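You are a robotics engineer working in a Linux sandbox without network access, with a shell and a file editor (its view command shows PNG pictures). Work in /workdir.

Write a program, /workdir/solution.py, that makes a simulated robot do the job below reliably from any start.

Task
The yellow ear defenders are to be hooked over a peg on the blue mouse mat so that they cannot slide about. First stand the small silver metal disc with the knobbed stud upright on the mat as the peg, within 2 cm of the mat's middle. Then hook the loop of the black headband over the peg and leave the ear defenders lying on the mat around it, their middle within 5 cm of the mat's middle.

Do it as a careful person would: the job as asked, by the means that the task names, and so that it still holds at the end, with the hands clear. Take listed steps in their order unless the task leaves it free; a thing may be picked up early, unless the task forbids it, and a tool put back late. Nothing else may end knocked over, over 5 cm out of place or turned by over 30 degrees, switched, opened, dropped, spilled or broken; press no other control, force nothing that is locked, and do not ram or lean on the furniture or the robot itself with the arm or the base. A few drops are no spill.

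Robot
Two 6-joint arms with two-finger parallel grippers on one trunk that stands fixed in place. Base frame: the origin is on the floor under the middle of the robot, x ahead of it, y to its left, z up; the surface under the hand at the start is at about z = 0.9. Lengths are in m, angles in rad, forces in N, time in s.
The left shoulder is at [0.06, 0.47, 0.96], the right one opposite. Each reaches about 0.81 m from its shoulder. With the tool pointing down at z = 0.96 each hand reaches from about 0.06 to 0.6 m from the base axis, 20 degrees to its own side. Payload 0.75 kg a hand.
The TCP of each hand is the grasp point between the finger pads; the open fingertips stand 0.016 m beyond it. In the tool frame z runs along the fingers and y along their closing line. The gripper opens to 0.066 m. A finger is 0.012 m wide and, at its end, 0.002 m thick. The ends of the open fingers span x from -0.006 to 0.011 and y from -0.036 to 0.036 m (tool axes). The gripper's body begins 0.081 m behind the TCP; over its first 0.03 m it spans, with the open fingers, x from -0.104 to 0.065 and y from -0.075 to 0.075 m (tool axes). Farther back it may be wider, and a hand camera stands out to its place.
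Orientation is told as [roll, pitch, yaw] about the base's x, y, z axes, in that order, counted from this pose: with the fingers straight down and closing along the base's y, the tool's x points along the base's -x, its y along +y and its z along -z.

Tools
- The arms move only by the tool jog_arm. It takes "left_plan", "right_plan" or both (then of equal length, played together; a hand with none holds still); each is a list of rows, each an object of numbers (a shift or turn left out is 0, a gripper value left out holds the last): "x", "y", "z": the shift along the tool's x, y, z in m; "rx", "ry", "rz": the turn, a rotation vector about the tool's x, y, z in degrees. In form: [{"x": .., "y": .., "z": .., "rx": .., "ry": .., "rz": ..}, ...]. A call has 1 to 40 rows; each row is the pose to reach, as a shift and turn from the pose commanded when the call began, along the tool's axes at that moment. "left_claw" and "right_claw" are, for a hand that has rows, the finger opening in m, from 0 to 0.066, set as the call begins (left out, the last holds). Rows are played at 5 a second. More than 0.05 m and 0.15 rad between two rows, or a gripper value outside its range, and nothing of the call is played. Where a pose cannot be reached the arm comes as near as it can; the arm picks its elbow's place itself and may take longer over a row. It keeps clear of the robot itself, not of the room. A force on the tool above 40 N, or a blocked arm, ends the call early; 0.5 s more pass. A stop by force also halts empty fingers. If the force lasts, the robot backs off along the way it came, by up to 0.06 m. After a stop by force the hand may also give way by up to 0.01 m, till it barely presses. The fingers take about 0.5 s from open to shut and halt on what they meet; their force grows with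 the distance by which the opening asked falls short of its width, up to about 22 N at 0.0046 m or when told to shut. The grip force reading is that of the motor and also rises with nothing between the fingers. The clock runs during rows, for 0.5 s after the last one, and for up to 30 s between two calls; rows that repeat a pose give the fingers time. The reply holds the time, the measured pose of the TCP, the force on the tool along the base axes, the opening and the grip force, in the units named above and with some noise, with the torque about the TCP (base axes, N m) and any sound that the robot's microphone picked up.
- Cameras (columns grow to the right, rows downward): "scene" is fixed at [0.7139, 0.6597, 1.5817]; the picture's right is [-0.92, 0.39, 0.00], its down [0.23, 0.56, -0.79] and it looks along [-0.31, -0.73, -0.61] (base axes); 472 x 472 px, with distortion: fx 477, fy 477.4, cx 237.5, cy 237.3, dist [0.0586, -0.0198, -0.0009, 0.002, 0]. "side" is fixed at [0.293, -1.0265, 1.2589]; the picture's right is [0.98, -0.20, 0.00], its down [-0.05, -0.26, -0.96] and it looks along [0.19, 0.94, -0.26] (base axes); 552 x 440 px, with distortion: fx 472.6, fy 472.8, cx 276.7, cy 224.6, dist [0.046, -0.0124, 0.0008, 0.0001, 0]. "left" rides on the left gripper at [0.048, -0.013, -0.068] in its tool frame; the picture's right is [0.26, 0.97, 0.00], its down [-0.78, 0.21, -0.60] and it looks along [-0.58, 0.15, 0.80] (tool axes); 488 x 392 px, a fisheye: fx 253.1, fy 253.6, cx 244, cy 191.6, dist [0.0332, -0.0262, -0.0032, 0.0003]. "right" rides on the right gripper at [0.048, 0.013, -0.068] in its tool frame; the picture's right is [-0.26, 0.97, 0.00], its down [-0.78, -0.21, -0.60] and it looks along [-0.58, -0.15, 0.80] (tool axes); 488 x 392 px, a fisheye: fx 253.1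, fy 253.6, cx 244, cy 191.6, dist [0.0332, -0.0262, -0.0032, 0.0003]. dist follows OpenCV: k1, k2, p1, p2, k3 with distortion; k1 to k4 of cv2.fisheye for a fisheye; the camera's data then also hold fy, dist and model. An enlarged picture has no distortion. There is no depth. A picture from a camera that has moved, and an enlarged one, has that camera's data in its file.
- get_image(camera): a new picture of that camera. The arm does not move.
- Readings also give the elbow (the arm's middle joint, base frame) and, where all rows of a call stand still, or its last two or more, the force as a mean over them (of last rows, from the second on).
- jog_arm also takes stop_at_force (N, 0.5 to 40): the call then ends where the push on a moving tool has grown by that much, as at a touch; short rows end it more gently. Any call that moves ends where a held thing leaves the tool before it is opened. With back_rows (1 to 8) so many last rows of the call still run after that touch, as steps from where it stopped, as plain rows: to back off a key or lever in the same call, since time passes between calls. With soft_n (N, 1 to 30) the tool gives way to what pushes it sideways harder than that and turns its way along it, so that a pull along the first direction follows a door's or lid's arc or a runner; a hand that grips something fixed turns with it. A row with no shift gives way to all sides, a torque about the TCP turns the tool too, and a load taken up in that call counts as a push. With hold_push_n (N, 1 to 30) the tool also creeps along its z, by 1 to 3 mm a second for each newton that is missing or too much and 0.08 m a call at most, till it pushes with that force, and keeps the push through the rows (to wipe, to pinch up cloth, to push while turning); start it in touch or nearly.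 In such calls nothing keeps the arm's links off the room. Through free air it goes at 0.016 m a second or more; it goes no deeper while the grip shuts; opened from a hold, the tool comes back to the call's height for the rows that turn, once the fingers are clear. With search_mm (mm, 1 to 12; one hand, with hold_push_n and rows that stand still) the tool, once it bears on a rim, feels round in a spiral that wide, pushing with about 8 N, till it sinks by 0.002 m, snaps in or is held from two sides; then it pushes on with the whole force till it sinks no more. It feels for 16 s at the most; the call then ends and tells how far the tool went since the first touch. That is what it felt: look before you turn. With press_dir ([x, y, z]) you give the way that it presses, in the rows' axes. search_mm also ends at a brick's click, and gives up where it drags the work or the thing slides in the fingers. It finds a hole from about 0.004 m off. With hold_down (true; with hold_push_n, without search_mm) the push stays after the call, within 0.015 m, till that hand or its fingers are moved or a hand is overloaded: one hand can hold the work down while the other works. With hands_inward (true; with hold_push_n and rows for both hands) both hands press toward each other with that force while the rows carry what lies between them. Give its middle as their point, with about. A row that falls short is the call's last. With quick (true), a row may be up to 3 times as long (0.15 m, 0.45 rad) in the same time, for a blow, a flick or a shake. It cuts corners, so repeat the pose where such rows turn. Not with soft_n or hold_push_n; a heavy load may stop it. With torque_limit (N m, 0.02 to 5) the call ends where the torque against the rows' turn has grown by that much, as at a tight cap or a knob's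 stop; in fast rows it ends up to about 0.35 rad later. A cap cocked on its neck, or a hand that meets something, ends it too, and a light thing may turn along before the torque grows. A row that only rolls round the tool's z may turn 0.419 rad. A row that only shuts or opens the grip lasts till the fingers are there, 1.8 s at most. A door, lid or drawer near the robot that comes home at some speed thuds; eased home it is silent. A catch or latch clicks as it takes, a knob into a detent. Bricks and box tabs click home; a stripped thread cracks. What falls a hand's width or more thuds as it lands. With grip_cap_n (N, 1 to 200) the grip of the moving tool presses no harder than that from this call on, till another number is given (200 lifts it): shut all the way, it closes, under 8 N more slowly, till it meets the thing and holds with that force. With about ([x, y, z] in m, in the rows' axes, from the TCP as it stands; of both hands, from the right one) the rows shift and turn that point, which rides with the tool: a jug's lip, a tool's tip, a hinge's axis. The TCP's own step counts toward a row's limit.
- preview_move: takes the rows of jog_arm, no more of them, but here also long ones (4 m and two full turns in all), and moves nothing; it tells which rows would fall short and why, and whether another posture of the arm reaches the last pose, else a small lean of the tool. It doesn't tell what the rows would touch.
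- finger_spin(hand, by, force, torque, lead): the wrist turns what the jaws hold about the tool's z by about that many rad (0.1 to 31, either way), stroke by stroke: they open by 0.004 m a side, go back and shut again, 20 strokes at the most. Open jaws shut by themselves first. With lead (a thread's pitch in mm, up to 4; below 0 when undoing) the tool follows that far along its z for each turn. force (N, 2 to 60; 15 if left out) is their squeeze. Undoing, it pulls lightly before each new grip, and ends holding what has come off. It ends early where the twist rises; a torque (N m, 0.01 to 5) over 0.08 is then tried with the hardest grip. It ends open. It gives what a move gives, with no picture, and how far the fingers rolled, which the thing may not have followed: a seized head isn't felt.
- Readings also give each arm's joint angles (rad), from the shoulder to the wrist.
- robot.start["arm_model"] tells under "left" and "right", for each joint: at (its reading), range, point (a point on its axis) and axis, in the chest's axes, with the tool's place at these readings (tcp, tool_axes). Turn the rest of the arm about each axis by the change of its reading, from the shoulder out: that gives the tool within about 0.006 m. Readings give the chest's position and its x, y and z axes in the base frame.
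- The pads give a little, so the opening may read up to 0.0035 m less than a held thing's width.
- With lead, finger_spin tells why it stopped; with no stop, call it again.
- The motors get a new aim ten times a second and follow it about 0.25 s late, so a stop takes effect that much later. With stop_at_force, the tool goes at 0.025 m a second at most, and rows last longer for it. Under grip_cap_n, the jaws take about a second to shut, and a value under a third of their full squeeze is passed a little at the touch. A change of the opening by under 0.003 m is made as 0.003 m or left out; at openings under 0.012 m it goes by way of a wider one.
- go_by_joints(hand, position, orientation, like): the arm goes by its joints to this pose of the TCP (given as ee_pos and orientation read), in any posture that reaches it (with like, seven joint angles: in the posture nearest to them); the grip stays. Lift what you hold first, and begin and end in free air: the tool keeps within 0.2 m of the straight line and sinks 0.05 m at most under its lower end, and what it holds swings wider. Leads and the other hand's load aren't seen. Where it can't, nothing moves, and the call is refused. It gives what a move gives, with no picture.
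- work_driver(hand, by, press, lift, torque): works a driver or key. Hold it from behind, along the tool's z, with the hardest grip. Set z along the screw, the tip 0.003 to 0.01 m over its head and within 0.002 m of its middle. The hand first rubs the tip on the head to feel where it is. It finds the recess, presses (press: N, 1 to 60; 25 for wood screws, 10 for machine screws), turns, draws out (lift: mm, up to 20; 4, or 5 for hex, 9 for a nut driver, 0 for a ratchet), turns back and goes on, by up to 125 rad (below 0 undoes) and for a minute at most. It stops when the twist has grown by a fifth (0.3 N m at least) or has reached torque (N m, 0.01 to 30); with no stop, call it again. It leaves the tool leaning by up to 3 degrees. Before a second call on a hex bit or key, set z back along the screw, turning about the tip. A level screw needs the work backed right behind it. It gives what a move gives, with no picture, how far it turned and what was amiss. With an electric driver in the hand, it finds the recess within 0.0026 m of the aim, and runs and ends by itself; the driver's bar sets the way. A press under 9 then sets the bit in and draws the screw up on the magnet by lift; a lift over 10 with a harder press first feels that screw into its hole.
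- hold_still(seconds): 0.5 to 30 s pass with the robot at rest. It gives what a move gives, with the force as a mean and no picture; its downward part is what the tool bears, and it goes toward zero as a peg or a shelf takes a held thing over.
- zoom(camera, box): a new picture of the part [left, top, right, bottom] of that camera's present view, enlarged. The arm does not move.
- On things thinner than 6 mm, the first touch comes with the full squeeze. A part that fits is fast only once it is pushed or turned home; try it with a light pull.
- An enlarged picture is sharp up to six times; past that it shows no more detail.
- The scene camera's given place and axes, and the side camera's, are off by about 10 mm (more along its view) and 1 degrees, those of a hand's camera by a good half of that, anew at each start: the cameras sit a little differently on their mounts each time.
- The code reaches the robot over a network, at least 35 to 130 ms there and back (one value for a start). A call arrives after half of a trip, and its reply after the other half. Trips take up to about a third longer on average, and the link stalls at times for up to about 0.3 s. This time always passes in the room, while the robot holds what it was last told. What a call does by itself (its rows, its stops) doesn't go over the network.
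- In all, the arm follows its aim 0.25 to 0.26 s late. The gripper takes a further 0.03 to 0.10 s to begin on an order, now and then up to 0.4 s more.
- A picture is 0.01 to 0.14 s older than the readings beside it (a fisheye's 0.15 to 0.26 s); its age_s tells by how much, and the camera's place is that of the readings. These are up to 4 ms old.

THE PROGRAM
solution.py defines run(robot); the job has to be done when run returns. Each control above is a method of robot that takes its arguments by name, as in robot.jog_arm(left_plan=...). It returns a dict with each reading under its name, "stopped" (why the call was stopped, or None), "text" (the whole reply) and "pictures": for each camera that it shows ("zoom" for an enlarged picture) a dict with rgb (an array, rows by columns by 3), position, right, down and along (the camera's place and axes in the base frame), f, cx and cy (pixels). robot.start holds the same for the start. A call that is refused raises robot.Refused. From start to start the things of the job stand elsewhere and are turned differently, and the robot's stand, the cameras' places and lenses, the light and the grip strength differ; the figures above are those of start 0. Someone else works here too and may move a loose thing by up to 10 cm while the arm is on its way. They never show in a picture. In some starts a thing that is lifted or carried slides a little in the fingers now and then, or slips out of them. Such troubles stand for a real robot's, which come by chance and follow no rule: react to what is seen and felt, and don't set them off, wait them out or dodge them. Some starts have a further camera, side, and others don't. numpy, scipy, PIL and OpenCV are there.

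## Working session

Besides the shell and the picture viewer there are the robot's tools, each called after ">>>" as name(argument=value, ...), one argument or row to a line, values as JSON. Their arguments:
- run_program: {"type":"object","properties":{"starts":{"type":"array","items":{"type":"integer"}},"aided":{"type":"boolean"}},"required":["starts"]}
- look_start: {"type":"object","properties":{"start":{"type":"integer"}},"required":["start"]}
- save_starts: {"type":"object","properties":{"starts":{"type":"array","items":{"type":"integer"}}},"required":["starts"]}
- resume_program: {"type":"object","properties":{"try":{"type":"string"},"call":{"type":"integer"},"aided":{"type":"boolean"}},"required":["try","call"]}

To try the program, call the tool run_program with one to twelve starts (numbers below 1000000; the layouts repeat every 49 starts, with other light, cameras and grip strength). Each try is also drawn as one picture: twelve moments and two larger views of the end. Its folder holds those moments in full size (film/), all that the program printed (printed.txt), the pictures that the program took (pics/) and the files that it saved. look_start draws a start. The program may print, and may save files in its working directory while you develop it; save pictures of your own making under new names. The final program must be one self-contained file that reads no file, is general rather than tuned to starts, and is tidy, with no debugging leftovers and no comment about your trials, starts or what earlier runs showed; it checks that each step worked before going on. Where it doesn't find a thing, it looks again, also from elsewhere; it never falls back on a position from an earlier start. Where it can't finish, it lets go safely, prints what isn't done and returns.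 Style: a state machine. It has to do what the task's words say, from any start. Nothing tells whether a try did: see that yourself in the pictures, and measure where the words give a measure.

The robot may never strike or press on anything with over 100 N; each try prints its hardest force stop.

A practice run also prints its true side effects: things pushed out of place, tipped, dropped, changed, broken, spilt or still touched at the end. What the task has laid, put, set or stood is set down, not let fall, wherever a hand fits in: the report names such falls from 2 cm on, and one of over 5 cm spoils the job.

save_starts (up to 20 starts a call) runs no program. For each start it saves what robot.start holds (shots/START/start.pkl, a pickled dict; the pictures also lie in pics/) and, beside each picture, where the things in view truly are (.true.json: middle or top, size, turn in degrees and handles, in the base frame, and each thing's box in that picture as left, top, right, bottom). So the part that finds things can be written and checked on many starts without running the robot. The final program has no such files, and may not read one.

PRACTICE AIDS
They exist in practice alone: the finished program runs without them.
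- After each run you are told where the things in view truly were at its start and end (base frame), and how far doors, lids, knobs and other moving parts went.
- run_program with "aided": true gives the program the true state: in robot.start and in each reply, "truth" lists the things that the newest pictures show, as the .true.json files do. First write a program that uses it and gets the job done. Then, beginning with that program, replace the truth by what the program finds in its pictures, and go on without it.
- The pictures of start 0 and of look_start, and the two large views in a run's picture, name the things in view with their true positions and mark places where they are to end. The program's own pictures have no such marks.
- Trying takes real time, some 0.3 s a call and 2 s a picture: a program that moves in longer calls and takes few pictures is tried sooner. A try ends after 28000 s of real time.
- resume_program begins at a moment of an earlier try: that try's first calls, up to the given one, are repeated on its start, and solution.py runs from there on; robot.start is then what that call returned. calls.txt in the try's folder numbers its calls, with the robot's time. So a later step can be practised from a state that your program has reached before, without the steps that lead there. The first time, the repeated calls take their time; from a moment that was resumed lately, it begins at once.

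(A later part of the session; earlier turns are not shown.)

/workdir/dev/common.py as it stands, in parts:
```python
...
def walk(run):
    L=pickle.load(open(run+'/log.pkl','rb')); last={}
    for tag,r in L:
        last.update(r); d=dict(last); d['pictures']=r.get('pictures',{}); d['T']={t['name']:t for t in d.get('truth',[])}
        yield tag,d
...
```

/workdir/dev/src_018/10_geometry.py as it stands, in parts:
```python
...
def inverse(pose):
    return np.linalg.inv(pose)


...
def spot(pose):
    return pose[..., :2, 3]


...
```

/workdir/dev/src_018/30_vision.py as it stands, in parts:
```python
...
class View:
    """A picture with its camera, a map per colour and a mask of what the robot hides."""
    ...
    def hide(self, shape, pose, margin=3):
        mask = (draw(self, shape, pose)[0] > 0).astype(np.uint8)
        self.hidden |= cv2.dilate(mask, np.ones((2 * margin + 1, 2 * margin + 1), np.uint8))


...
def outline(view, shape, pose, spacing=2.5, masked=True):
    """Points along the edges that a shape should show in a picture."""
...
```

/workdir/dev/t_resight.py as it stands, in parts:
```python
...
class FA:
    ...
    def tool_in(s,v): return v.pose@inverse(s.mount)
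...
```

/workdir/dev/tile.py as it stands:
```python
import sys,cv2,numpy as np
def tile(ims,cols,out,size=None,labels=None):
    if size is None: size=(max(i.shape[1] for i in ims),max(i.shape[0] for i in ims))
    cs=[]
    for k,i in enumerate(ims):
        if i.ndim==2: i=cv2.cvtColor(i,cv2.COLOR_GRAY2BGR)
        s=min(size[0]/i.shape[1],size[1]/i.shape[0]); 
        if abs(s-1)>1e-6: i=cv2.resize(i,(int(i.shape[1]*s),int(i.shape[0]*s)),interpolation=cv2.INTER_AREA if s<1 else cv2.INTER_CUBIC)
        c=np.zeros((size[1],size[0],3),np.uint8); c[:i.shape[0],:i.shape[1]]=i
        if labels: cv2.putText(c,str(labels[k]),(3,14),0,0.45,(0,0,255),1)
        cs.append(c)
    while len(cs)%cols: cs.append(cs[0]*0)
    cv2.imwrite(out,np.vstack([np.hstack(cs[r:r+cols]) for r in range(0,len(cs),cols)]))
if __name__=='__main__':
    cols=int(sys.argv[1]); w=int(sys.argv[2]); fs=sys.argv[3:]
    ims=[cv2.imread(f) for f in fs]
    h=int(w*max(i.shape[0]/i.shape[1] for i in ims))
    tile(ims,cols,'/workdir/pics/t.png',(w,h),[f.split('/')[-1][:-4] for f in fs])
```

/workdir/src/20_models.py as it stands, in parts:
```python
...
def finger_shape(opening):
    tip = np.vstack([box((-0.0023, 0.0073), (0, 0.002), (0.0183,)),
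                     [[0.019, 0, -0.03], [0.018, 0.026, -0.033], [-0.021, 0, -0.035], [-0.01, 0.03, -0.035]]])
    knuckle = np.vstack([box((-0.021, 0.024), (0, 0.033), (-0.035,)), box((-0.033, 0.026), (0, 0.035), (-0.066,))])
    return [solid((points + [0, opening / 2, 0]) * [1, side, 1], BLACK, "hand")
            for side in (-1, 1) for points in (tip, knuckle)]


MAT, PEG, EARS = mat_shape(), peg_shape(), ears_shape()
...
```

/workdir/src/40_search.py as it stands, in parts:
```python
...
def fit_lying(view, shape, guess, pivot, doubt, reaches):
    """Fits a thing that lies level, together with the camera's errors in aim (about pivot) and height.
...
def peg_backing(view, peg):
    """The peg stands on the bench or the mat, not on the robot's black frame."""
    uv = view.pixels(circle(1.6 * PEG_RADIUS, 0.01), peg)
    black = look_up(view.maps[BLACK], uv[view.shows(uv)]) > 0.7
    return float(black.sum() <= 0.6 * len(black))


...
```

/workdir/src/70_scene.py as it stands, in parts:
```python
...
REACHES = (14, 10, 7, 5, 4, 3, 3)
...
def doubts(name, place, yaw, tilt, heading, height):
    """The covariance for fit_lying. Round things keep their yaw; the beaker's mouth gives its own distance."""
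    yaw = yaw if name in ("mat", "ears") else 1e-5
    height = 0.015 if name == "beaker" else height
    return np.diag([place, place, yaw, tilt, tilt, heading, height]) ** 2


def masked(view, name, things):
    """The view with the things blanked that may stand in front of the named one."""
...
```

>>> run_program(
  starts=[73,82,74,83,84,85],
  aided=true,
)

```text
start 73: the program ran to its end; ended at 128 s after 62 calls; force stops 0; side effects: none; picture: runs/021_start73/film.png
truly, at the start (base frame, m): pull-off dolly middle [0.256, -0.259, 0.922], turned -23.0 degrees; mouse mat middle [0.552, -0.226, 0.902], turned 26.0 degrees; ear defenders middle [0.333, 0.087, 0.941], turned 21.0 degrees; gravel cup middle [0.45, 0.272, 0.955], turned 0.0 degrees; ink pad middle [0.41, 0.7, 0.908], turned -90.0 degrees; computer mouse middle [0.55, -0.5, 0.919], turned -90.0 degrees; analyser bench front second drawer middle [0.419, 0.49, 0.768], slid to 0.0 (shut 0.0, open 0.38); analyser bench front third drawer middle [0.419, -0.19, 0.768], slid to 0.0 (shut 0.0, open 0.38); rubber stamp middle [0.37, 0.85, 0.939], turned -90.0 degrees
truly, at the end (base frame, m): pull-off dolly middle [0.554, -0.225, 0.926], turned -10.0 degrees; mouse mat middle [0.552, -0.226, 0.902], turned 26.0 degrees; ear defenders middle [0.514, -0.245, 0.945], turned -33.0 degrees; gravel cup middle [0.45, 0.272, 0.955], turned 0.0 degrees; computer mouse middle [0.55, -0.5, 0.919], turned -90.0 degrees; ink pad middle [0.41, 0.7, 0.908], turned -90.0 degrees; analyser bench front second drawer middle [0.419, 0.49, 0.768], slid to 0.0 (shut 0.0, open 0.38)
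truly, parts that move: analyser bench front second drawer slides from 0 (shut) to 380 (open) mm: 0 at the start, 0 to 0 on the way, 0 at the end; analyser bench front third drawer slides from 0 (shut) to 380 (open) mm: 0 at the start, 0 to 0 on the way, 0 at the end; particle analyser catch drawer slides from 0 (shut) to 220 (open) mm: 0 at the start, 0 to 0 on the way, 0 at the end
approach: found the peg in another place
FAULT drop, 35 mm short
convey: dropped
done: the ear defenders lie on the mat, hooked over the peg

start 82: the program ran to its end; ended at 130 s after 75 calls; force stops 0; side effects: none; picture: runs/021_start82/film.png
truly, at the start (base frame, m): pull-off dolly middle [0.324, -0.204, 0.922], turned -65.0 degrees; mouse mat middle [0.608, -0.228, 0.902], turned 96.0 degrees; ear defenders middle [0.377, 0.041, 0.941], turned -157.0 degrees; gravel cup middle [0.5, 0.282, 0.955], turned 0.0 degrees; ink pad middle [0.46, 0.75, 0.908], turned -90.0 degrees; computer mouse middle [0.6, -0.45, 0.919], turned -90.0 degrees; analyser bench front third drawer middle [0.469, -0.14, 0.768], slid to 0.0 (shut 0.0, open 0.38)
truly, at the end (base frame, m): pull-off dolly middle [0.609, -0.228, 0.926], turned -80.0 degrees; mouse mat middle [0.608, -0.228, 0.902], turned 96.0 degrees; ear defenders middle [0.613, -0.199, 0.945], turned 171.0 degrees; gravel cup middle [0.5, 0.282, 0.955], turned 0.0 degrees; computer mouse middle [0.6, -0.45, 0.919], turned -90.0 degrees; ink pad middle [0.46, 0.75, 0.908], turned -90.0 degrees
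truly, parts that move: analyser bench front third drawer slides from 0 (shut) to 380 (open) mm: 0 at the start, 0 to 0 on the way, 0 at the end; analyser bench front second drawer slides from 0 (shut) to 380 (open) mm: 0 at the start, 0 to 0 on the way, 0 at the end; particle analyser catch drawer slides from 0 (shut) to 220 (open) mm: 0 at the start, 0 to 0 on the way, 0 at the end
FAULT drop, 83 mm short
convey: dropped
done: the ear defenders lie on the mat, hooked over the peg

start 74: the program ran to its end; ended at 137 s after 76 calls; force stops 0; side effects: none; picture: runs/021_start74/film.png
truly, at the start (base frame, m): pull-off dolly middle [0.291, -0.017, 0.922], turned -26.0 degrees; mouse mat middle [0.589, -0.133, 0.902], turned 144.0 degrees; ear defenders middle [0.383, 0.139, 0.941], turned -119.0 degrees; gravel cup middle [0.45, 0.364, 0.955], turned 0.0 degrees; analyser bench front second drawer middle [0.419, 0.29, 0.768], slid to 0.0 (shut 0.0, open 0.38)
truly, at the end (base frame, m): pull-off dolly middle [0.59, -0.131, 0.926], turned -54.0 degrees; mouse mat middle [0.589, -0.133, 0.902], turned 144.0 degrees; ear defenders middle [0.577, -0.108, 0.945], turned -138.0 degrees; gravel cup middle [0.45, 0.364, 0.955], turned 0.0 degrees; ink pad middle [0.41, 0.5, 0.908], turned -90.0 degrees; rubber stamp middle [0.37, 0.65, 0.939], turned -90.0 degrees; computer mouse middle [0.55, -0.7, 0.919], turned -90.0 degrees
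truly, parts that move: analyser bench front second drawer slides from 0 (shut) to 380 (open) mm: 0 at the start, 0 to 0 on the way, 0 at the end; analyser bench front third drawer slides from 0 (shut) to 380 (open) mm: 0 at the start, 0 to 0 on the way, 0 at the end
FAULT drop, 66 mm short
convey: dropped
done: the ear defenders lie on the mat, hooked over the peg

start 83: the program ran to its end; ended at 691 s after 366 calls; force stops 0; side effects: none; picture: runs/021_start83/film.png
truly, at the start (base frame, m): pull-off dolly middle [0.483, 0.069, 0.922], turned -54.0 degrees; mouse mat middle [0.643, -0.152, 0.902], turned -176.0 degrees; ear defenders middle [0.616, 0.186, 0.941], turned -93.0 degrees; ink pad middle [0.41, 0.8, 0.908], turned -90.0 degrees; rubber stamp middle [0.37, 0.95, 0.939], turned -90.0 degrees; analyser bench front third drawer middle [0.419, -0.09, 0.768], slid to 0.0 (shut 0.0, open 0.38); computer mouse middle [0.55, -0.4, 0.919], turned -90.0 degrees; gravel cup middle [0.64, 0.47, 0.955], turned 0.0 degrees
truly, at the end (base frame, m): pull-off dolly middle [0.645, -0.151, 0.926], turned -69.0 degrees; mouse mat middle [0.643, -0.152, 0.902], turned -176.0 degrees; ear defenders middle [0.643, -0.077, 0.95], turned 169.0 degrees; computer mouse middle [0.55, -0.4, 0.919], turned -90.0 degrees; gravel cup middle [0.64, 0.47, 0.955], turned 0.0 degrees
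truly, parts that move: analyser bench front third drawer slides from 0 (shut) to 380 (open) mm: 0 at the start, 0 to 0 on the way, 0 at the end; particle analyser catch drawer slides from 0 (shut) to 220 (open) mm: 0 at the start, 0 to 0 on the way, 0 at the end; particle analyser start button slides from 0 (shut) to 4 (open) mm: -0 at the start, -0 to -0 on the way, -0 at the end; analyser bench front second drawer slides from 0 (shut) to 380 (open) mm: 0 at the start, 0 to 0 on the way, 0 at the end; analyser bench front fourth drawer slides from 0 (shut) to 380 (open) mm: 0 at the start, 0 to 0 on the way, 0 at the end
approach: found the ear defenders in another place
FAULT drop, 36 mm short
convey: dropped
inspect: did not see the peg where expected
locate: did not see the peg where expected
locate: did not see the peg where expected
locate: did not see the peg where expected
locate: did not see the peg where expected
locate: did not see the peg where expected
locate: did not see the peg where expected
locate: did not see the peg where expected
survey: did not find the peg
locate: did not see the peg where expected
locate: did not see the peg where expected
locate: did not see the peg where expected
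not done: stand the peg in the middle of the mat
not done: hook the ear defenders over the peg

start 84: the program ran to its end; ended at 633 s after 327 calls; force stops 0; side effects: none; picture: runs/021_start84/film.png
truly, at the start (base frame, m): pull-off dolly middle [0.489, 0.057, 0.922], turned -58.0 degrees; mouse mat middle [0.65, -0.185, 0.902], turned -154.0 degrees; ear defenders middle [0.649, 0.19, 0.941], turned -113.0 degrees; ink pad middle [0.46, 0.75, 0.908], turned -90.0 degrees; rubber stamp middle [0.42, 0.9, 0.939], turned -90.0 degrees; gravel cup middle [0.548, 0.42, 0.955], turned 0.0 degrees; analyser bench front second drawer middle [0.469, 0.54, 0.768], slid to 0.0 (shut 0.0, open 0.38); analyser bench front third drawer middle [0.469, -0.14, 0.768], slid to 0.0 (shut 0.0, open 0.38); index card middle [0.4, 1.1, 0.901], turned -86.0 degrees
truly, at the end (base frame, m): pull-off dolly middle [0.651, -0.186, 0.926], turned -73.0 degrees; mouse mat middle [0.65, -0.185, 0.902], turned -154.0 degrees; ear defenders middle [0.642, -0.111, 0.959], turned 152.0 degrees; gravel cup middle [0.548, 0.42, 0.955], turned 0.0 degrees; computer mouse middle [0.6, -0.45, 0.919], turned -90.0 degrees; ink pad middle [0.46, 0.75, 0.908], turned -90.0 degrees; analyser bench front second drawer middle [0.469, 0.54, 0.768], slid to 0.0 (shut 0.0, open 0.38)
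truly, parts that move: analyser bench front second drawer slides from 0 (shut) to 380 (open) mm: 0 at the start, 0 to 0 on the way, 0 at the end; analyser bench front third drawer slides from 0 (shut) to 380 (open) mm: 0 at the start, 0 to 0 on the way, 0 at the end; particle analyser catch drawer slides from 0 (shut) to 220 (open) mm: 0 at the start, 0 to 0 on the way, 0 at the end; particle analyser start button slides from 0 (shut) to 4 (open) mm: -0 at the start, -0 to -0 on the way, -0 at the end
inspect: did not see the peg where expected
locate: did not see the peg where expected
locate: did not see the peg where expected
locate: did not see the peg where expected
FAULT drop, 58 mm short
convey: dropped
drag: stopped in row 3 (right hand): the held thing left the tool; the commanded pose is now the measured one
inspect: did not see the peg where expected
inspect: did not see the peg where expected
inspect: did not see the peg where expected
inspect: did not see the peg where expected
locate: did not see the peg where expected
inspect: did not see the peg where expected
locate: did not see the peg where expected
inspect: did not see the peg where expected
not done: stand the peg in the middle of the mat
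not done: hook the ear defenders over the peg

start 85: the program ran to its end; ended at 212 s after 107 calls; force stops 0; side effects: none; picture: runs/021_start85/film.png
truly, at the start (base frame, m): pull-off dolly middle [0.272, -0.03, 0.922], turned -133.0 degrees; mouse mat middle [0.56, -0.127, 0.902], turned -164.0 degrees; ear defenders middle [0.475, 0.301, 0.941], turned -14.0 degrees; analyser bench front third drawer middle [0.419, -0.14, 0.768], slid to 0.0 (shut 0.0, open 0.38); gravel cup middle [0.45, 0.507, 0.955], turned 0.0 degrees
truly, at the end (base frame, m): pull-off dolly middle [0.561, -0.126, 0.926], turned -149.0 degrees; mouse mat middle [0.56, -0.127, 0.902], turned -164.0 degrees; ear defenders middle [0.594, -0.116, 0.945], turned 110.0 degrees; gravel cup middle [0.45, 0.507, 0.955], turned 0.0 degrees; computer mouse middle [0.55, -0.45, 0.919], turned -90.0 degrees
truly, parts that move: analyser bench front third drawer slides from 0 (shut) to 380 (open) mm: 0 at the start, 0 to 0 on the way, 0 at the end; analyser bench front second drawer slides from 0 (shut) to 380 (open) mm: 0 at the start, 0 to 0 on the way, 0 at the end; particle analyser catch drawer slides from 0 (shut) to 220 (open) mm: 0 at the start, 0 to 0 on the way, 0 at the end
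approach: found the peg in another place
FAULT drop, 72 mm short
convey: dropped
done: the ear defenders lie on the mat, hooked over the peg
```

```bash
cd /workdir && cat dev/an.py | head -60; python3 dev/an.py runs/021_start84 | head -90
```

```text
import os; os.chdir('/workdir')
from common import *
NM={'mat':'mouse mat','ears':'ear defenders','peg':'pull-off dolly','beaker':'gravel cup'}
def err(n,p,T):
    if NM[n] not in T: return n+'?'
    t=T[NM[n]]; d=(spot(p)-t['centre'][:2])*1000; dy=wrap(yaw_of(p)-t['yaw']*DEG)/DEG
    if n=='mat': dy=(dy+90)%180-90
    return '%s(%.0f,%.0f%s)'%(n,*d,'' if n in('peg','beaker') else ',%.0fd'%dy)
def story(run,verbose=True):
    T={}; k=0; pics=[]
    for tag,r in walk(run):
        T.update(r['T'])
        if tag[0]=='call':
            k+=1
            if r['pictures']: pics.append((k,list(r['pictures'].values())[0]))
            if tag[1]=='jog_arm' and r.get('stopped'): print('   call',k,'STOP',r['stopped'])
        if tag[0]=='refused': print('   REFUSED',tag[3])
        if not verbose: continue
        if tag[0]=='state':
            extra=''
            if tag[1]=='inspect' : extra=' '.join(err(n,p,T) for n,p in tag[3].items())
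            if tag[1]=='approach':
                g=tag[4][1]; extra='%s phi %.0f lean %.0f tw %.0f final %s'%(tag[4][0],np.degrees(np.arctan2(g[0,3],g[1,3]-0.037)),np.degrees(np.arcsin(abs(g[2,0]))),np.degrees(np.arcsin(abs(g[2,1]))),tag[4][3])
            if tag[1] in('convey','set_down'): extra='sag %.0f'%(tag[5]*1000)
            if tag[1]=='let_go': extra='true low %s'%T[NM[tag[2]]]['foot_top_z'][0] if T else ''
            print('c%d t%.0f cpu%.0f'%(k,r['time'],tag[6]),tag[1].upper(),tag[2],extra)
        if tag[0]=='sight': print('     c%d'%k,tag[1][0],' '.join(err(n,tag[4][n],T) if n in tag[3] else n+' NOT SEEN' for n in tag[2]),'tilt',np.round(tag[9]/DEG,1),'rise %.0f'%(tag[10]*1000))
        if tag[0]=='held':
            t=T.get(NM[tag[2]]); p=tag[4]; sh=np.vstack([q.points for q in SHAPES[tag[2]]])
            print('     c%d held'%k,tag[3],err(tag[2],p,T),'tilt %.0f/%s'%(np.linalg.norm(tipped(p))/DEG,t and t['tilt']),'low %.0f/%.0f'%((apply(p,sh)[:,2].min()-.9)*1000,(t['foot_top_z'][0]-.9)*1000 if t else 0),'w',r[tag[1]+'_grip_width'])
    return pics
def overlay(run,calls,out='pics/t.png',cols=3):
    ims=[];lab=[];k=0;pic=None;cur=None
    for tag,r in walk(run):
        if tag[0]=='call':
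            k+=1
            if r['pictures']:
                pic=list(r['pictures'].values())[0]
                if k in calls: cur=bgr(pic); ims.append(cur); lab.append(k)
        if k in calls and tag[0] in('sight','held'):
            v=View(pic); v.pose=tag[5]
            th={n:tag[4][n] for n in tag[2]} if tag[0]=='sight' else {tag[2]:tag[4]}
            for n,p in th.items():
                e=outline(v,SHAPES[n],p,4); ok=n in tag[3] if tag[0]=='sight' else tag[3]
                dots(cur,v.pixels(e.points,p),(0,255,0) if ok else (0,0,255),r=1)
    tile(ims,cols,out,labels=lab)
if __name__=='__main__':
    if len(sys.argv)>2: overlay(sys.argv[1],list(map(int,sys.argv[2:])))
    else: story(sys.argv[1])
c0 t0 cpu1 SURVEY None 
c4 t10 cpu5 INSPECT None mat(5,-26,0d) ears(2,-23,-0d) beaker(-0,-20) peg(3,-26)
     c7 r mat(8,-4,-2d) tilt [ 2.  -2.5 -0.8] rise 6
c7 t16 cpu5 LOCATE peg 
     c10 l peg(4,5) tilt [-0.9 -0.2  0.2] rise 0
     c10 l ears(1,11,2d) tilt [-0.9 -0.2  0.2] rise 0
     c12 l beaker(2,4) tilt [-0.9 -0.2  0.2] rise 0
c12 t27 cpu6 PLAN peg 
c12 t27 cpu6 LOCATE peg 
     c15 r peg(10,-4) tilt [ 1.8 -2.8 -0.7] rise 5
     c15 r ears(16,-5,-2d) tilt [ 1.8 -2.8 -0.7] rise 5
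c15 t34 cpu6 PLAN peg 
c15 t34 cpu7 APPROACH peg right phi -178 lean 44 tw 0 final True
     c17 r peg(7,-10) tilt [ 1.9 -1.9 -1. ] rise 4
     c19 r peg(8,-8) tilt [ 2.1 -0.7 -1.2] rise 6
     c21 r peg(10,-6) tilt [ 2.4 -1.8 -1.4] rise 5
c22 t43 cpu8 GRASP peg 
c23 t45 cpu8 LIFT peg 
     c25 held True peg(10,-3) tilt 5/0 low 22/23 w 0.0484
c25 t46 cpu8 CONVEY peg sag 0
     c27 held True peg(7,-3) tilt 1/0 low 23/22 w 0.0484
     c27 r mat(8,-4,-3d) tilt [ 2.3 -2.7 -1.5] rise 6
c27 t52 cpu8 SET_DOWN peg sag 0
c30 t56 cpu8 LET_GO peg true low 0.904
c32 t60 cpu8 INSPECT peg mat(8,-4,-3d) ears(16,-5,-2d) beaker(2,4) peg(7,-3)
     c34 r mat(7,-4,-1d) tilt [ 2.  -2.4 -1.4] rise 7
     c34 r peg NOT SEEN tilt [ 2.  -2.4 -1.4] rise 7
     c36 r mat(6,-6,-1d) tilt [ 2.2 -2.3 -1.5] rise 8
     c36 r peg NOT SEEN tilt [ 2.2 -2.3 -1.5] rise 8
     c38 r mat(8,-3,-1d) tilt [ 1.8 -2.3 -1.3] rise 7
     c38 r peg NOT SEEN tilt [ 1.8 -2.3 -1.3] rise 7
c38 t70 cpu10 RECOVER peg 
c38 t70 cpu10 SURVEY peg 
c43 t80 cpu15 INSPECT peg mat(8,-3,-1d) ears(16,-5,-2d) beaker(2,4) peg(22,-254)
     c46 r mat(5,-5,-1d) tilt [ 1.9 -2.2 -1.4] rise 7
c46 t87 cpu15 LOCATE peg 
     c48 r peg NOT SEEN tilt [ 1.9 -2.2 -1.4] rise 7
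     c50 r peg NOT SEEN tilt [ 1.9 -2.2 -1.4] rise 7
     c52 r peg NOT SEEN tilt [ 1.9 -2.2 -1.4] rise 7
c52 t97 cpu17 RECOVER peg 
c52 t97 cpu17 SURVEY peg 
c57 t107 cpu22 INSPECT peg mat(5,-5,-1d) ears(16,-5,-2d) beaker(2,4) peg(-20,-282)
     c60 r mat(5,-4,-1d) tilt [ 1.9 -2.2 -1.3] rise 6
c60 t114 cpu22 LOCATE peg 
     c62 r peg NOT SEEN tilt [ 1.9 -2.2 -1.3] rise 6
     c64 r peg NOT SEEN tilt [ 1.9 -2.2 -1.3] rise 6
     c66 r peg NOT SEEN tilt [ 1.9 -2.2 -1.3] rise 6
c66 t124 cpu23 RECOVER peg 
c66 t124 cpu23 SURVEY peg 
c81 t152 cpu37 INSPECT peg mat(5,-4,-1d) ears(16,-5,-2d) beaker(2,4) peg(88,364)
     c84 r mat(5,-4,-1d) tilt [ 1.9 -2.2 -1.3] rise 6
c84 t160 cpu37 LOCATE peg 
     c87 l peg NOT SEEN tilt [-0.9 -0.2  0.2] rise 0
     c89 l peg NOT SEEN tilt [-0.9 -0.2  0.2] rise 0
     c91 l peg NOT SEEN tilt [-0.9 -0.2  0.2] rise 0
c91 t174 cpu39 RECOVER peg 
c91 t174 cpu39 SURVEY peg 
c111 t216 cpu61 INSPECT peg mat(5,-4,-1d) ears(16,-5,-2d) beaker(2,4) peg(49,-17)
     c114 r mat(5,-4,-1d) tilt [ 1.9 -2.1 -1.3] rise 6
     c114 r peg(6,-2) tilt [ 1.9 -2.1 -1.3] rise 6
c114 t224 cpu61 LOCATE ears 
     c117 l ears(8,2,2d) tilt [-0.9 -0.8  0.3] rise 5
c117 t231 cpu62 PLAN ears 
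c117 t231 cpu63 APPROACH ears left phi 158 lean 30 tw 0 final False
     c119 l ears(4,3,2d) tilt [-0.8 -0.5  0.2] rise 5
     c121 l ears(3,2,2d) tilt [-1.1 -0.4  0.4] rise 4
     c124 l ears(3,2,2d) tilt [-0.9  0.1  0.3] rise 4
c124 t239 cpu64 GRASP ears 
c125 t241 cpu64 LIFT ears 
     c127 held True ears(3,2,2d) tilt 0/0 low 15/14 w 0.0505
c127 t242 cpu64 CONVEY ears sag 0
     c129 held True ears(3,-1,2d) tilt 2/3 low 14/15 w 0.0505
c129 t248 cpu64 SET_DOWN ears sag 0
c133 t253 cpu64 LET_GO ears true low 0.897
c135 t257 cpu64 LOCATE ears 
     c137 l ears(9,1,3d) tilt [-0.9 -1.   0.4] rise 6
c137 t261 cpu64 PLAN ears 
c137 t261 cpu65 LOCATE ears 
     c140 r ears(10,-4,-1d) tilt [ 1.9 -2.3 -1.4] rise 6
c140 t269 cpu65 PLAN ears 
c140 t269 cpu66 APPROACH ears right phi 1 lean 31 tw 22 final True
     c142 r ears(13,-7,-1d) tilt [ 1.8 -2.  -1.4] rise 8
     c144 r ears(12,-7,-1d) tilt [ 1.8 -2.1 -1.4] rise 5
     c146 r ears(11,-7,-1d) tilt [ 2.  -2.1 -1.6] rise 4
c146 t277 cpu66 GRASP ears 
c147 t279 cpu66 LIFT ears 
     c150 held True ears(10,-4,-2d) tilt 2/2 low 36/36 w 0.0115
c150 t282 cpu67 CONVEY ears sag 0
c154 t291 cpu67 RECOVER ears 
c155 t292 cpu67 LET_GO ears true low 0.883Exception ignored on flushing sys.stdout:
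BrokenPipeError: [Errno 32] Broken pipe
```

View /workdir/runs/021_start84/film.png

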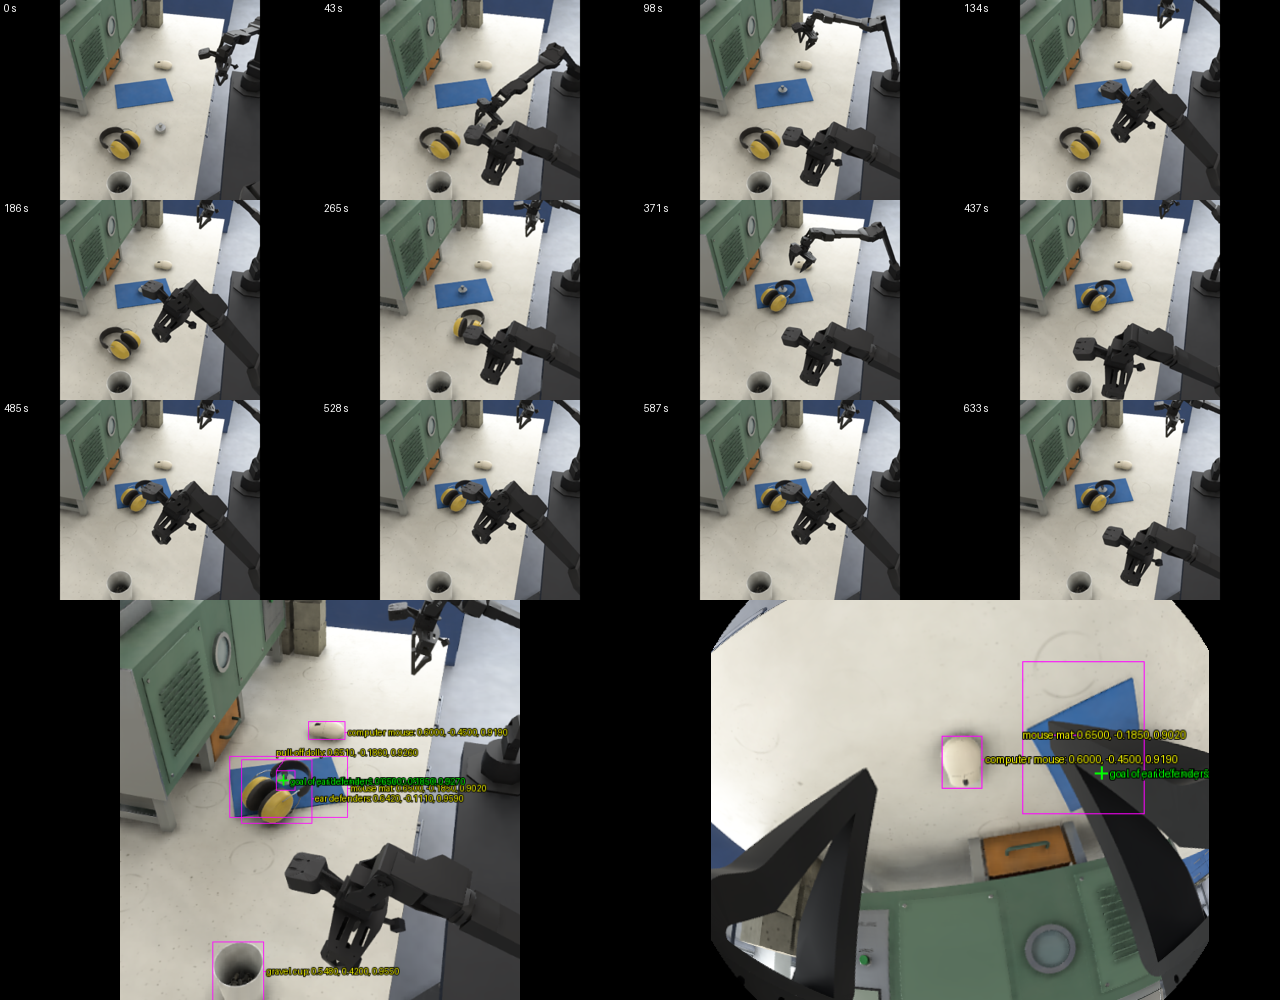

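```bash
cd /workdir && python3 dev/an.py runs/021_start84 34 36 38 114 && cat dev/t_resight.py dev/common.py
```

```text
import os; os.chdir('/workdir')
from common import *
from an import err
class FA:
    def __init__(s,mount,d): s.mount=mount; s.tilt_doubt=d
    def tool_in(s,v): return v.pose@inverse(s.mount)
    def correct(s,c): pass
def redo(run,calls=None,names=('ears',)):
    pic=None;k=0;T={}
    for tag,r in walk(run):
        T.update(r['T'])
        if tag[0]=='call':
            k+=1
            if r['pictures']: pic=list(r['pictures'].values())[0]
        if tag[0]=='sight' and tag[2][0] in names and (calls is None or k in calls):
            n=tag[2][0]; th,vp,d,lev=tag[7]; v=View(pic); v.pose=vp; v.levelled=lev; a=FA(tag[6],d); v.hide(finger_shape(r[tag[1]+'_grip_width']),a.tool_in(v))
            sc=Scene(); sc.things.update(th); ok=sc.sight(a,v,n,tag[8]); p=sc.things[n]
            new=err(n,p,T)+' tilt %.0f'%(np.linalg.norm(tipped(p))/DEG) if ok else 'NOT SEEN'; old=err(n,tag[4][n],T) if tag[3] else 'NOT SEEN'
            if calls or ok!=bool(tag[3]) or gap(p,tag[4][n])>0.003 or p[2,2]<0.999: print(run[5:],k,old,'->',new,'true tilt',T['ear defenders']['tilt'],flush=True)
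if __name__=='__main__':
    for run in sys.argv[1:]: redo(run)
import sys,pickle,glob,json,os,time
sys.path.insert(0,'/workdir/dev')
from tile import tile
for _f in sorted(glob.glob('/workdir/src/*.py')): exec(compile(open(_f).read(),_f,'exec'))
np.set_printoptions(precision=2,suppress=True,linewidth=200)
def shot(i):
    s=pickle.load(open(f'/workdir/shots/{i}/start.pkl','rb')); T={}
    for f in glob.glob(f'/workdir/shots/{i}/pics/*.true.json'):
        for t in json.load(open(f))['things']: T[t['name']]=t
    return s,T
def tpose(t): return lying(t['centre'][0],t['centre'][1],t['yaw']*DEG,t['foot_top_z'][0])
def toolpose(r,h): return make_pose(Rotation.from_euler('xyz',r[h+'_orientation']),r[h+'_ee_pos'])@turn('y',np.pi)
def bgr(pic,g=0.8,s=1):
    im=(255*(pic['rgb'][:,:,::-1]/255.)**g).astype(np.uint8)
    return cv2.resize(im,None,fx=s,fy=s,interpolation=cv2.INTER_CUBIC) if s!=1 else np.ascontiguousarray(im)
def dots(im,uv,c=(0,0,255),s=1,r=0):
    for u in uv:
        if np.all(np.abs(u)<1e4): cv2.circle(im,(int(round((u[0]+.5)*s-.5)),int(round((u[1]+.5)*s-.5))),r,c,-1)
    return im
def walk(run):
    L=pickle.load(open(run+'/log.pkl','rb')); last={}
    for tag,r in L:
        last.update(r); d=dict(last); d['pictures']=r.get('pictures',{}); d['T']={t['name']:t for t in d.get('truth',[])}
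        yield tag,d
def pics_of(run):
    out=[]; T={}
    for tag,r in walk(run):
        T.update(r['T'])
        if tag[0]=='call' and r['pictures']:
            for c,p in r['pictures'].items(): out.append((tag[2].get('camera'),c,p,r,dict(T)))
    return out
SHAPES={k:v.shape for k,v in KINDS.items()}
```

View /workdir/pics/t.png

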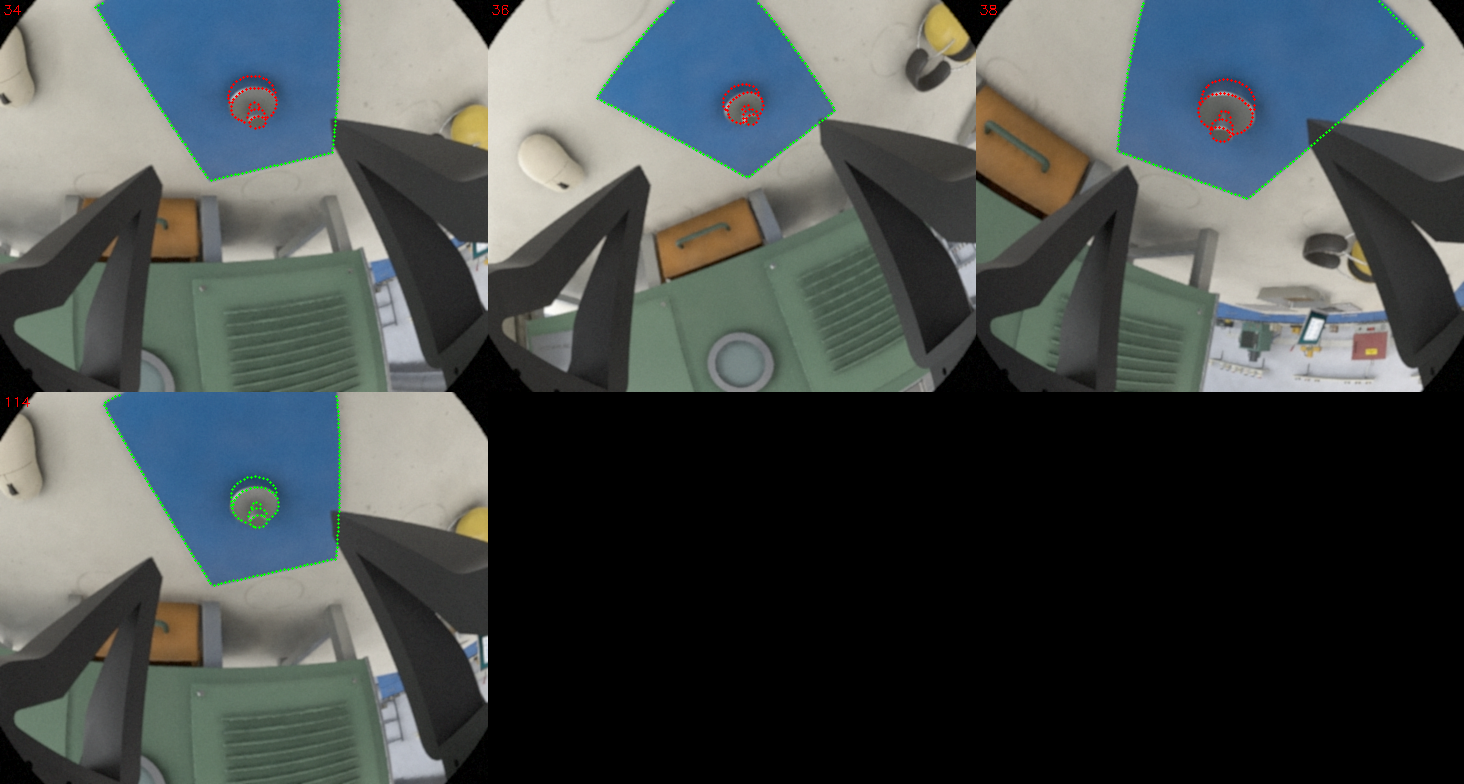

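```bash
cd /workdir/dev && cat > t_pegscore.py <<'E'
import os; os.chdir('/workdir')
from common import *
from an import err
from t_resight import FA
def scores(run,calls=None):
    pic=None;k=0;T={};out=[]
    for tag,r in walk(run):
        T.update(r['T'])
        if tag[0]=='call':
            k+=1
            if r['pictures']: pic=list(r['pictures'].values())[0]
        if tag[0]=='sight' and tag[2][0]=='peg' and (calls is None or k in calls):
            th,vp,d,lev=tag[7]; v=View(pic); v.pose=vp; v.levelled=lev; a=FA(tag[6],d); v.hide(finger_shape(r[tag[1]+'_grip_width']),a.tool_in(v))
            clear=masked(v,'peg',th); pivot=a.tool_in(v)[:3,3]
            camera = (0.006, 0.0005, 0.002) if lev else (d, 0.005, 0.004)
            pose,corr,fit=fit_lying(clear,PEG,th['peg'],pivot,doubts('peg',0.012,0.06,*camera),REACHES)
            pict=inverse(corr)@pose
            t=T['pull-off dolly']['centre']
            e=np.linalg.norm(spot(pose)-t[:2])
            onmat=t[2]>0.924
            out.append((k,fit.score,fit.count,e,onmat,bool(tag[3]),peg_backing(clear,pict),fit.count/max(1,len(outline(clear,PEG,pict,masked=False).points))))
    return out
if __name__=='__main__':
    for run in sys.argv[1:]:
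        for o in scores(run): print(run[5:],'c%d score %.2f n %d err %.3f onmat %d seen %d back %.0f shown %.2f'%o)
E
OMP_NUM_THREADS=1 python3 t_pegscore.py runs/021_start84 runs/021_start83
```

```text
021_start84 c10 score 0.18 n 111 err 0.022 onmat 0 seen 1 back 1 shown 1.02
021_start84 c15 score 0.76 n 110 err 0.010 onmat 0 seen 1 back 1 shown 1.00
021_start84 c17 score 0.73 n 222 err 0.012 onmat 0 seen 1 back 1 shown 1.01
021_start84 c19 score 0.83 n 255 err 0.011 onmat 0 seen 1 back 1 shown 0.87
021_start84 c21 score 0.86 n 266 err 0.011 onmat 0 seen 1 back 1 shown 0.72
021_start84 c34 score 0.53 n 114 err 0.007 onmat 1 seen 0 back 1 shown 1.00
021_start84 c36 score 0.54 n 91 err 0.008 onmat 1 seen 0 back 1 shown 1.00
021_start84 c38 score 0.52 n 139 err 0.006 onmat 1 seen 0 back 1 shown 1.00
021_start84 c48 score 0.05 n 115 err 0.250 onmat 1 seen 0 back 1 shown 1.00
021_start84 c50 score 0.07 n 90 err 0.256 onmat 1 seen 0 back 1 shown 1.00
021_start84 c52 score 0.07 n 135 err 0.254 onmat 1 seen 0 back 1 shown 1.00
021_start84 c62 score 0.13 n 113 err 0.284 onmat 1 seen 0 back 1 shown 0.99
021_start84 c64 score 0.14 n 90 err 0.278 onmat 1 seen 0 back 1 shown 1.01
021_start84 c66 score 0.19 n 136 err 0.281 onmat 1 seen 0 back 1 shown 1.01
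021_start84 c87 score 0.54 n 21 err 0.378 onmat 1 seen 0 back 1 shown 0.20
021_start84 c89 score 0.59 n 13 err 0.377 onmat 1 seen 0 back 1 shown 0.15
021_start84 c91 score 0.42 n 49 err 0.373 onmat 1 seen 0 back 1 shown 0.37
021_start84 c114 score 0.11 n 102 err 0.055 onmat 1 seen 1 back 1 shown 1.02
021_start84 c158 score 0.62 n 68 err 0.008 onmat 1 seen 1 back 1 shown 0.61
021_start84 c174 score 0.54 n 39 err 0.006 onmat 1 seen 0 back 1 shown 0.36
021_start84 c176 score 0.60 n 33 err 0.007 onmat 1 seen 0 back 1 shown 0.37
021_start84 c178 score 0.55 n 58 err 0.007 onmat 1 seen 0 back 1 shown 0.44
021_start84 c191 score 0.00 n 0 err 0.118 onmat 1 seen 0 back 1 shown 0.00
021_start84 c193 score 0.00 n 0 err 0.118 onmat 1 seen 0 back 1 shown 0.00
021_start84 c195 score 0.21 n 36 err 0.120 onmat 1 seen 0 back 1 shown 0.38
021_start84 c203 score 0.08 n 113 err 0.055 onmat 1 seen 0 back 1 shown 1.00
021_start84 c205 score 0.09 n 88 err 0.055 onmat 1 seen 0 back 1 shown 1.00
021_start84 c207 score 0.08 n 148 err 0.055 onmat 1 seen 0 back 1 shown 1.02
021_start84 c215 score 0.23 n 32 err 0.046 onmat 1 seen 0 back 1 shown 0.31
021_start84 c217 score 0.43 n 20 err 0.051 onmat 1 seen 0 back 1 shown 0.25
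021_start84 c219 score 0.04 n 69 err 0.047 onmat 1 seen 0 back 1 shown 0.58
021_start84 c244 score 0.24 n 104 err 0.207 onmat 1 seen 0 back 1 shown 0.99
021_start84 c246 score 0.16 n 88 err 0.198 onmat 1 seen 0 back 1 shown 1.00
021_start84 c248 score 0.16 n 132 err 0.206 onmat 1 seen 0 back 1 shown 1.00
021_start84 c266 score 0.17 n 59 err 0.120 onmat 1 seen 0 back 1 shown 0.72
021_start84 c268 score 0.23 n 35 err 0.121 onmat 1 seen 0 back 1 shown 0.50
021_start84 c270 score 0.12 n 79 err 0.115 onmat 1 seen 0 back 1 shown 0.83
021_start84 c295 score 0.17 n 108 err 0.170 onmat 1 seen 0 back 1 shown 1.00
021_start84 c297 score 0.22 n 87 err 0.169 onmat 1 seen 0 back 1 shown 0.99
021_start84 c299 score 0.17 n 129 err 0.171 onmat 1 seen 0 back 1 shown 1.00
021_start84 c322 score 0.15 n 69 err 0.081 onmat 1 seen 0 back 1 shown 0.56
021_start84 c324 score 0.12 n 65 err 0.081 onmat 1 seen 0 back 1 shown 0.66
021_start84 c326 score 0.05 n 63 err 0.076 onmat 1 seen 0 back 1 shown 0.46
021_start83 c10 score 0.25 n 109 err 0.024 onmat 0 seen 1 back 1 shown 1.01
021_start83 c15 score 0.78 n 110 err 0.007 onmat 0 seen 1 back 1 shown 1.00
021_start83 c17 score 0.65 n 214 err 0.005 onmat 0 seen 1 back 1 shown 0.97
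021_start83 c21 score 0.78 n 245 err 0.007 onmat 0 seen 1 back 1 shown 0.86
021_start83 c23 score 0.94 n 249 err 0.008 onmat 0 seen 1 back 1 shown 0.72
021_start83 c36 score 0.68 n 111 err 0.005 onmat 1 seen 1 back 1 shown 1.00
021_start83 c38 score 0.59 n 109 err 0.006 onmat 1 seen 1 back 1 shown 1.00
021_start83 c40 score 0.81 n 211 err 0.006 onmat 1 seen 1 back 1 shown 1.01
021_start83 c42 score 0.92 n 292 err 0.006 onmat 1 seen 1 back 1 shown 1.00
021_start83 c44 score 0.96 n 387 err 0.006 onmat 1 seen 1 back 1 shown 0.98
021_start83 c56 score 0.51 n 113 err 0.003 onmat 1 seen 0 back 1 shown 1.01
021_start83 c58 score 0.61 n 89 err 0.008 onmat 1 seen 1 back 1 shown 1.00
021_start83 c66 score 0.62 n 110 err 0.007 onmat 1 seen 1 back 1 shown 1.01
021_start83 c115 score 0.77 n 41 err 0.006 onmat 1 seen 0 back 1 shown 0.38
021_start83 c117 score 0.75 n 33 err 0.006 onmat 1 seen 0 back 1 shown 0.37
021_start83 c119 score 0.88 n 57 err 0.003 onmat 1 seen 0 back 1 shown 0.43
021_start83 c134 score 0.20 n 113 err 0.263 onmat 1 seen 0 back 1 shown 1.01
021_start83 c136 score 0.15 n 89 err 0.262 onmat 1 seen 0 back 1 shown 1.00
021_start83 c138 score 0.29 n 128 err 0.257 onmat 1 seen 0 back 1 shown 1.00
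021_start83 c163 score 0.15 n 109 err 0.150 onmat 1 seen 0 back 1 shown 1.01
021_start83 c165 score 0.28 n 88 err 0.156 onmat 1 seen 0 back 1 shown 1.01
021_start83 c167 score 0.19 n 127 err 0.155 onmat 1 seen 0 back 1 shown 1.00
021_start83 c187 score 0.28 n 111 err 0.243 onmat 1 seen 0 back 1 shown 1.00
021_start83 c189 score 0.34 n 87 err 0.243 onmat 1 seen 0 back 1 shown 1.00
021_start83 c191 score 0.23 n 128 err 0.247 onmat 1 seen 0 back 1 shown 0.99
021_start83 c221 score 0.22 n 112 err 0.198 onmat 1 seen 1 back 1 shown 1.01
021_start83 c223 score 0.27 n 36 err 0.073 onmat 1 seen 1 back 1 shown 0.33
021_start83 c225 score 0.64 n 47 err 0.004 onmat 1 seen 0 back 1 shown 0.43
021_start83 c227 score 0.77 n 37 err 0.004 onmat 1 seen 0 back 1 shown 0.42
021_start83 c229 score 0.64 n 61 err 0.004 onmat 1 seen 0 back 1 shown 0.46
021_start83 c240 score 0.25 n 38 err 0.160 onmat 1 seen 0 back 1 shown 0.36
021_start83 c243 score 0.00 n 0 err 0.166 onmat 1 seen 0 back 1 shown 0.00
021_start83 c246 score 0.26 n 34 err 0.165 onmat 1 seen 0 back 1 shown 0.40
021_start83 c249 score 0.00 n 0 err 0.165 onmat 1 seen 0 back 1 shown 0.00
021_start83 c252 score 0.17 n 46 err 0.161 onmat 1 seen 0 back 1 shown 0.35
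021_start83 c255 score 0.00 n 0 err 0.166 onmat 1 seen 0 back 1 shown 0.00
021_start83 c265 score 0.02 n 110 err 0.357 onmat 1 seen 0 back 1 shown 1.02
021_start83 c267 score 0.01 n 89 err 0.357 onmat 1 seen 0 back 1 shown 1.00
021_start83 c269 score 0.03 n 127 err 0.359 onmat 1 seen 0 back 1 shown 1.00
021_start83 c289 score 0.20 n 112 err 0.196 onmat 1 seen 0 back 1 shown 1.01
021_start83 c291 score 0.19 n 85 err 0.203 onmat 1 seen 0 back 1 shown 1.00
021_start83 c293 score 0.06 n 133 err 0.201 onmat 1 seen 0 back 1 shown 1.01
021_start83 c333 score 0.13 n 112 err 0.265 onmat 1 seen 0 back 1 shown 1.00
021_start83 c335 score 0.14 n 92 err 0.266 onmat 1 seen 0 back 1 shown 1.01
021_start83 c337 score 0.31 n 133 err 0.257 onmat 1 seen 0 back 1 shown 1.02
021_start83 c347 score 0.00 n 0 err 0.148 onmat 1 seen 0 back 1 shown 0.00
021_start83 c349 score 0.00 n 0 err 0.148 onmat 1 seen 0 back 1 shown 0.00
021_start83 c351 score 0.00 n 0 err 0.148 onmat 1 seen 0 back 1 shown 0.00
021_start83 c361 score 0.00 n 111 err 0.303 onmat 1 seen 0 back 1 shown 1.00
021_start83 c363 score 0.00 n 89 err 0.303 onmat 1 seen 0 back 1 shown 1.00
021_start83 c365 score 0.00 n 133 err 0.303 onmat 1 seen 0 back 1 shown 1.00
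```

```bash
cd /workdir && ls runs | cut -c1-3 | uniq -c | tr '\n' ';'; ls runs/*/log.pkl | wc -l; cat dev/log.py; du -sh runs
```

```text
      1 003;      1 004;      3 005;      5 006;      2 007;     12 008;      2 009;      3 010;      8 011;     10 012;      8 013;     12 014;     12 015;     12 016;      8 017;      4 018;      4 019;      6 020;      6 021;107


_NM = {'mat': 'mouse mat', 'ears': 'ear defenders', 'peg': 'pull-off dolly', 'beaker': 'gravel cup'}
def run(robot):
    r = Recorder(robot); job = Job(r); sc = job.scene
    def wrapm(name):
        f = getattr(job, name)
        def g(*a, **k):
            c = job.carry
            r.mark('state', name, job.name, {n: p.copy() for n, p in job.things.items()}, None if c is None else (c.arm.side, c.grip.copy(), c.path.copy(), c.final), job.sag, _time.process_time())
            return f(*a, **k)
        g.__name__ = name; setattr(job, name, g)
    for n in 'survey inspect locate plan approach grasp drag lift convey set_down let_go recover finish'.split(): wrapm(n)
    f1, f2 = sc.sight, sc.sight_held
    def sight(arm, view, name, search=True):
        before = ({n: p.copy() for n, p in sc.things.items()}, view.pose.copy(), arm.tilt_doubt, view.levelled)
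        out = f1(arm, view, name, search)
        r.mark('sight', arm.side, [name], [name] if out else [], {n: p.copy() for n, p in sc.things.items()}, view.pose.copy(), arm.mount.copy(), before, search, arm.tilt.copy(), arm.rise); return out
    def held(arm, view, name, grip):
        out = f2(arm, view, name, grip)
        r.mark('held', arm.side, name, out, sc.things[name].copy(), view.pose.copy(), arm.mount.copy(), grip.copy()); return out
    sc.sight, sc.sight_held = sight, held
    try: job.run()
    finally: r.save()
3.2G	runs
```

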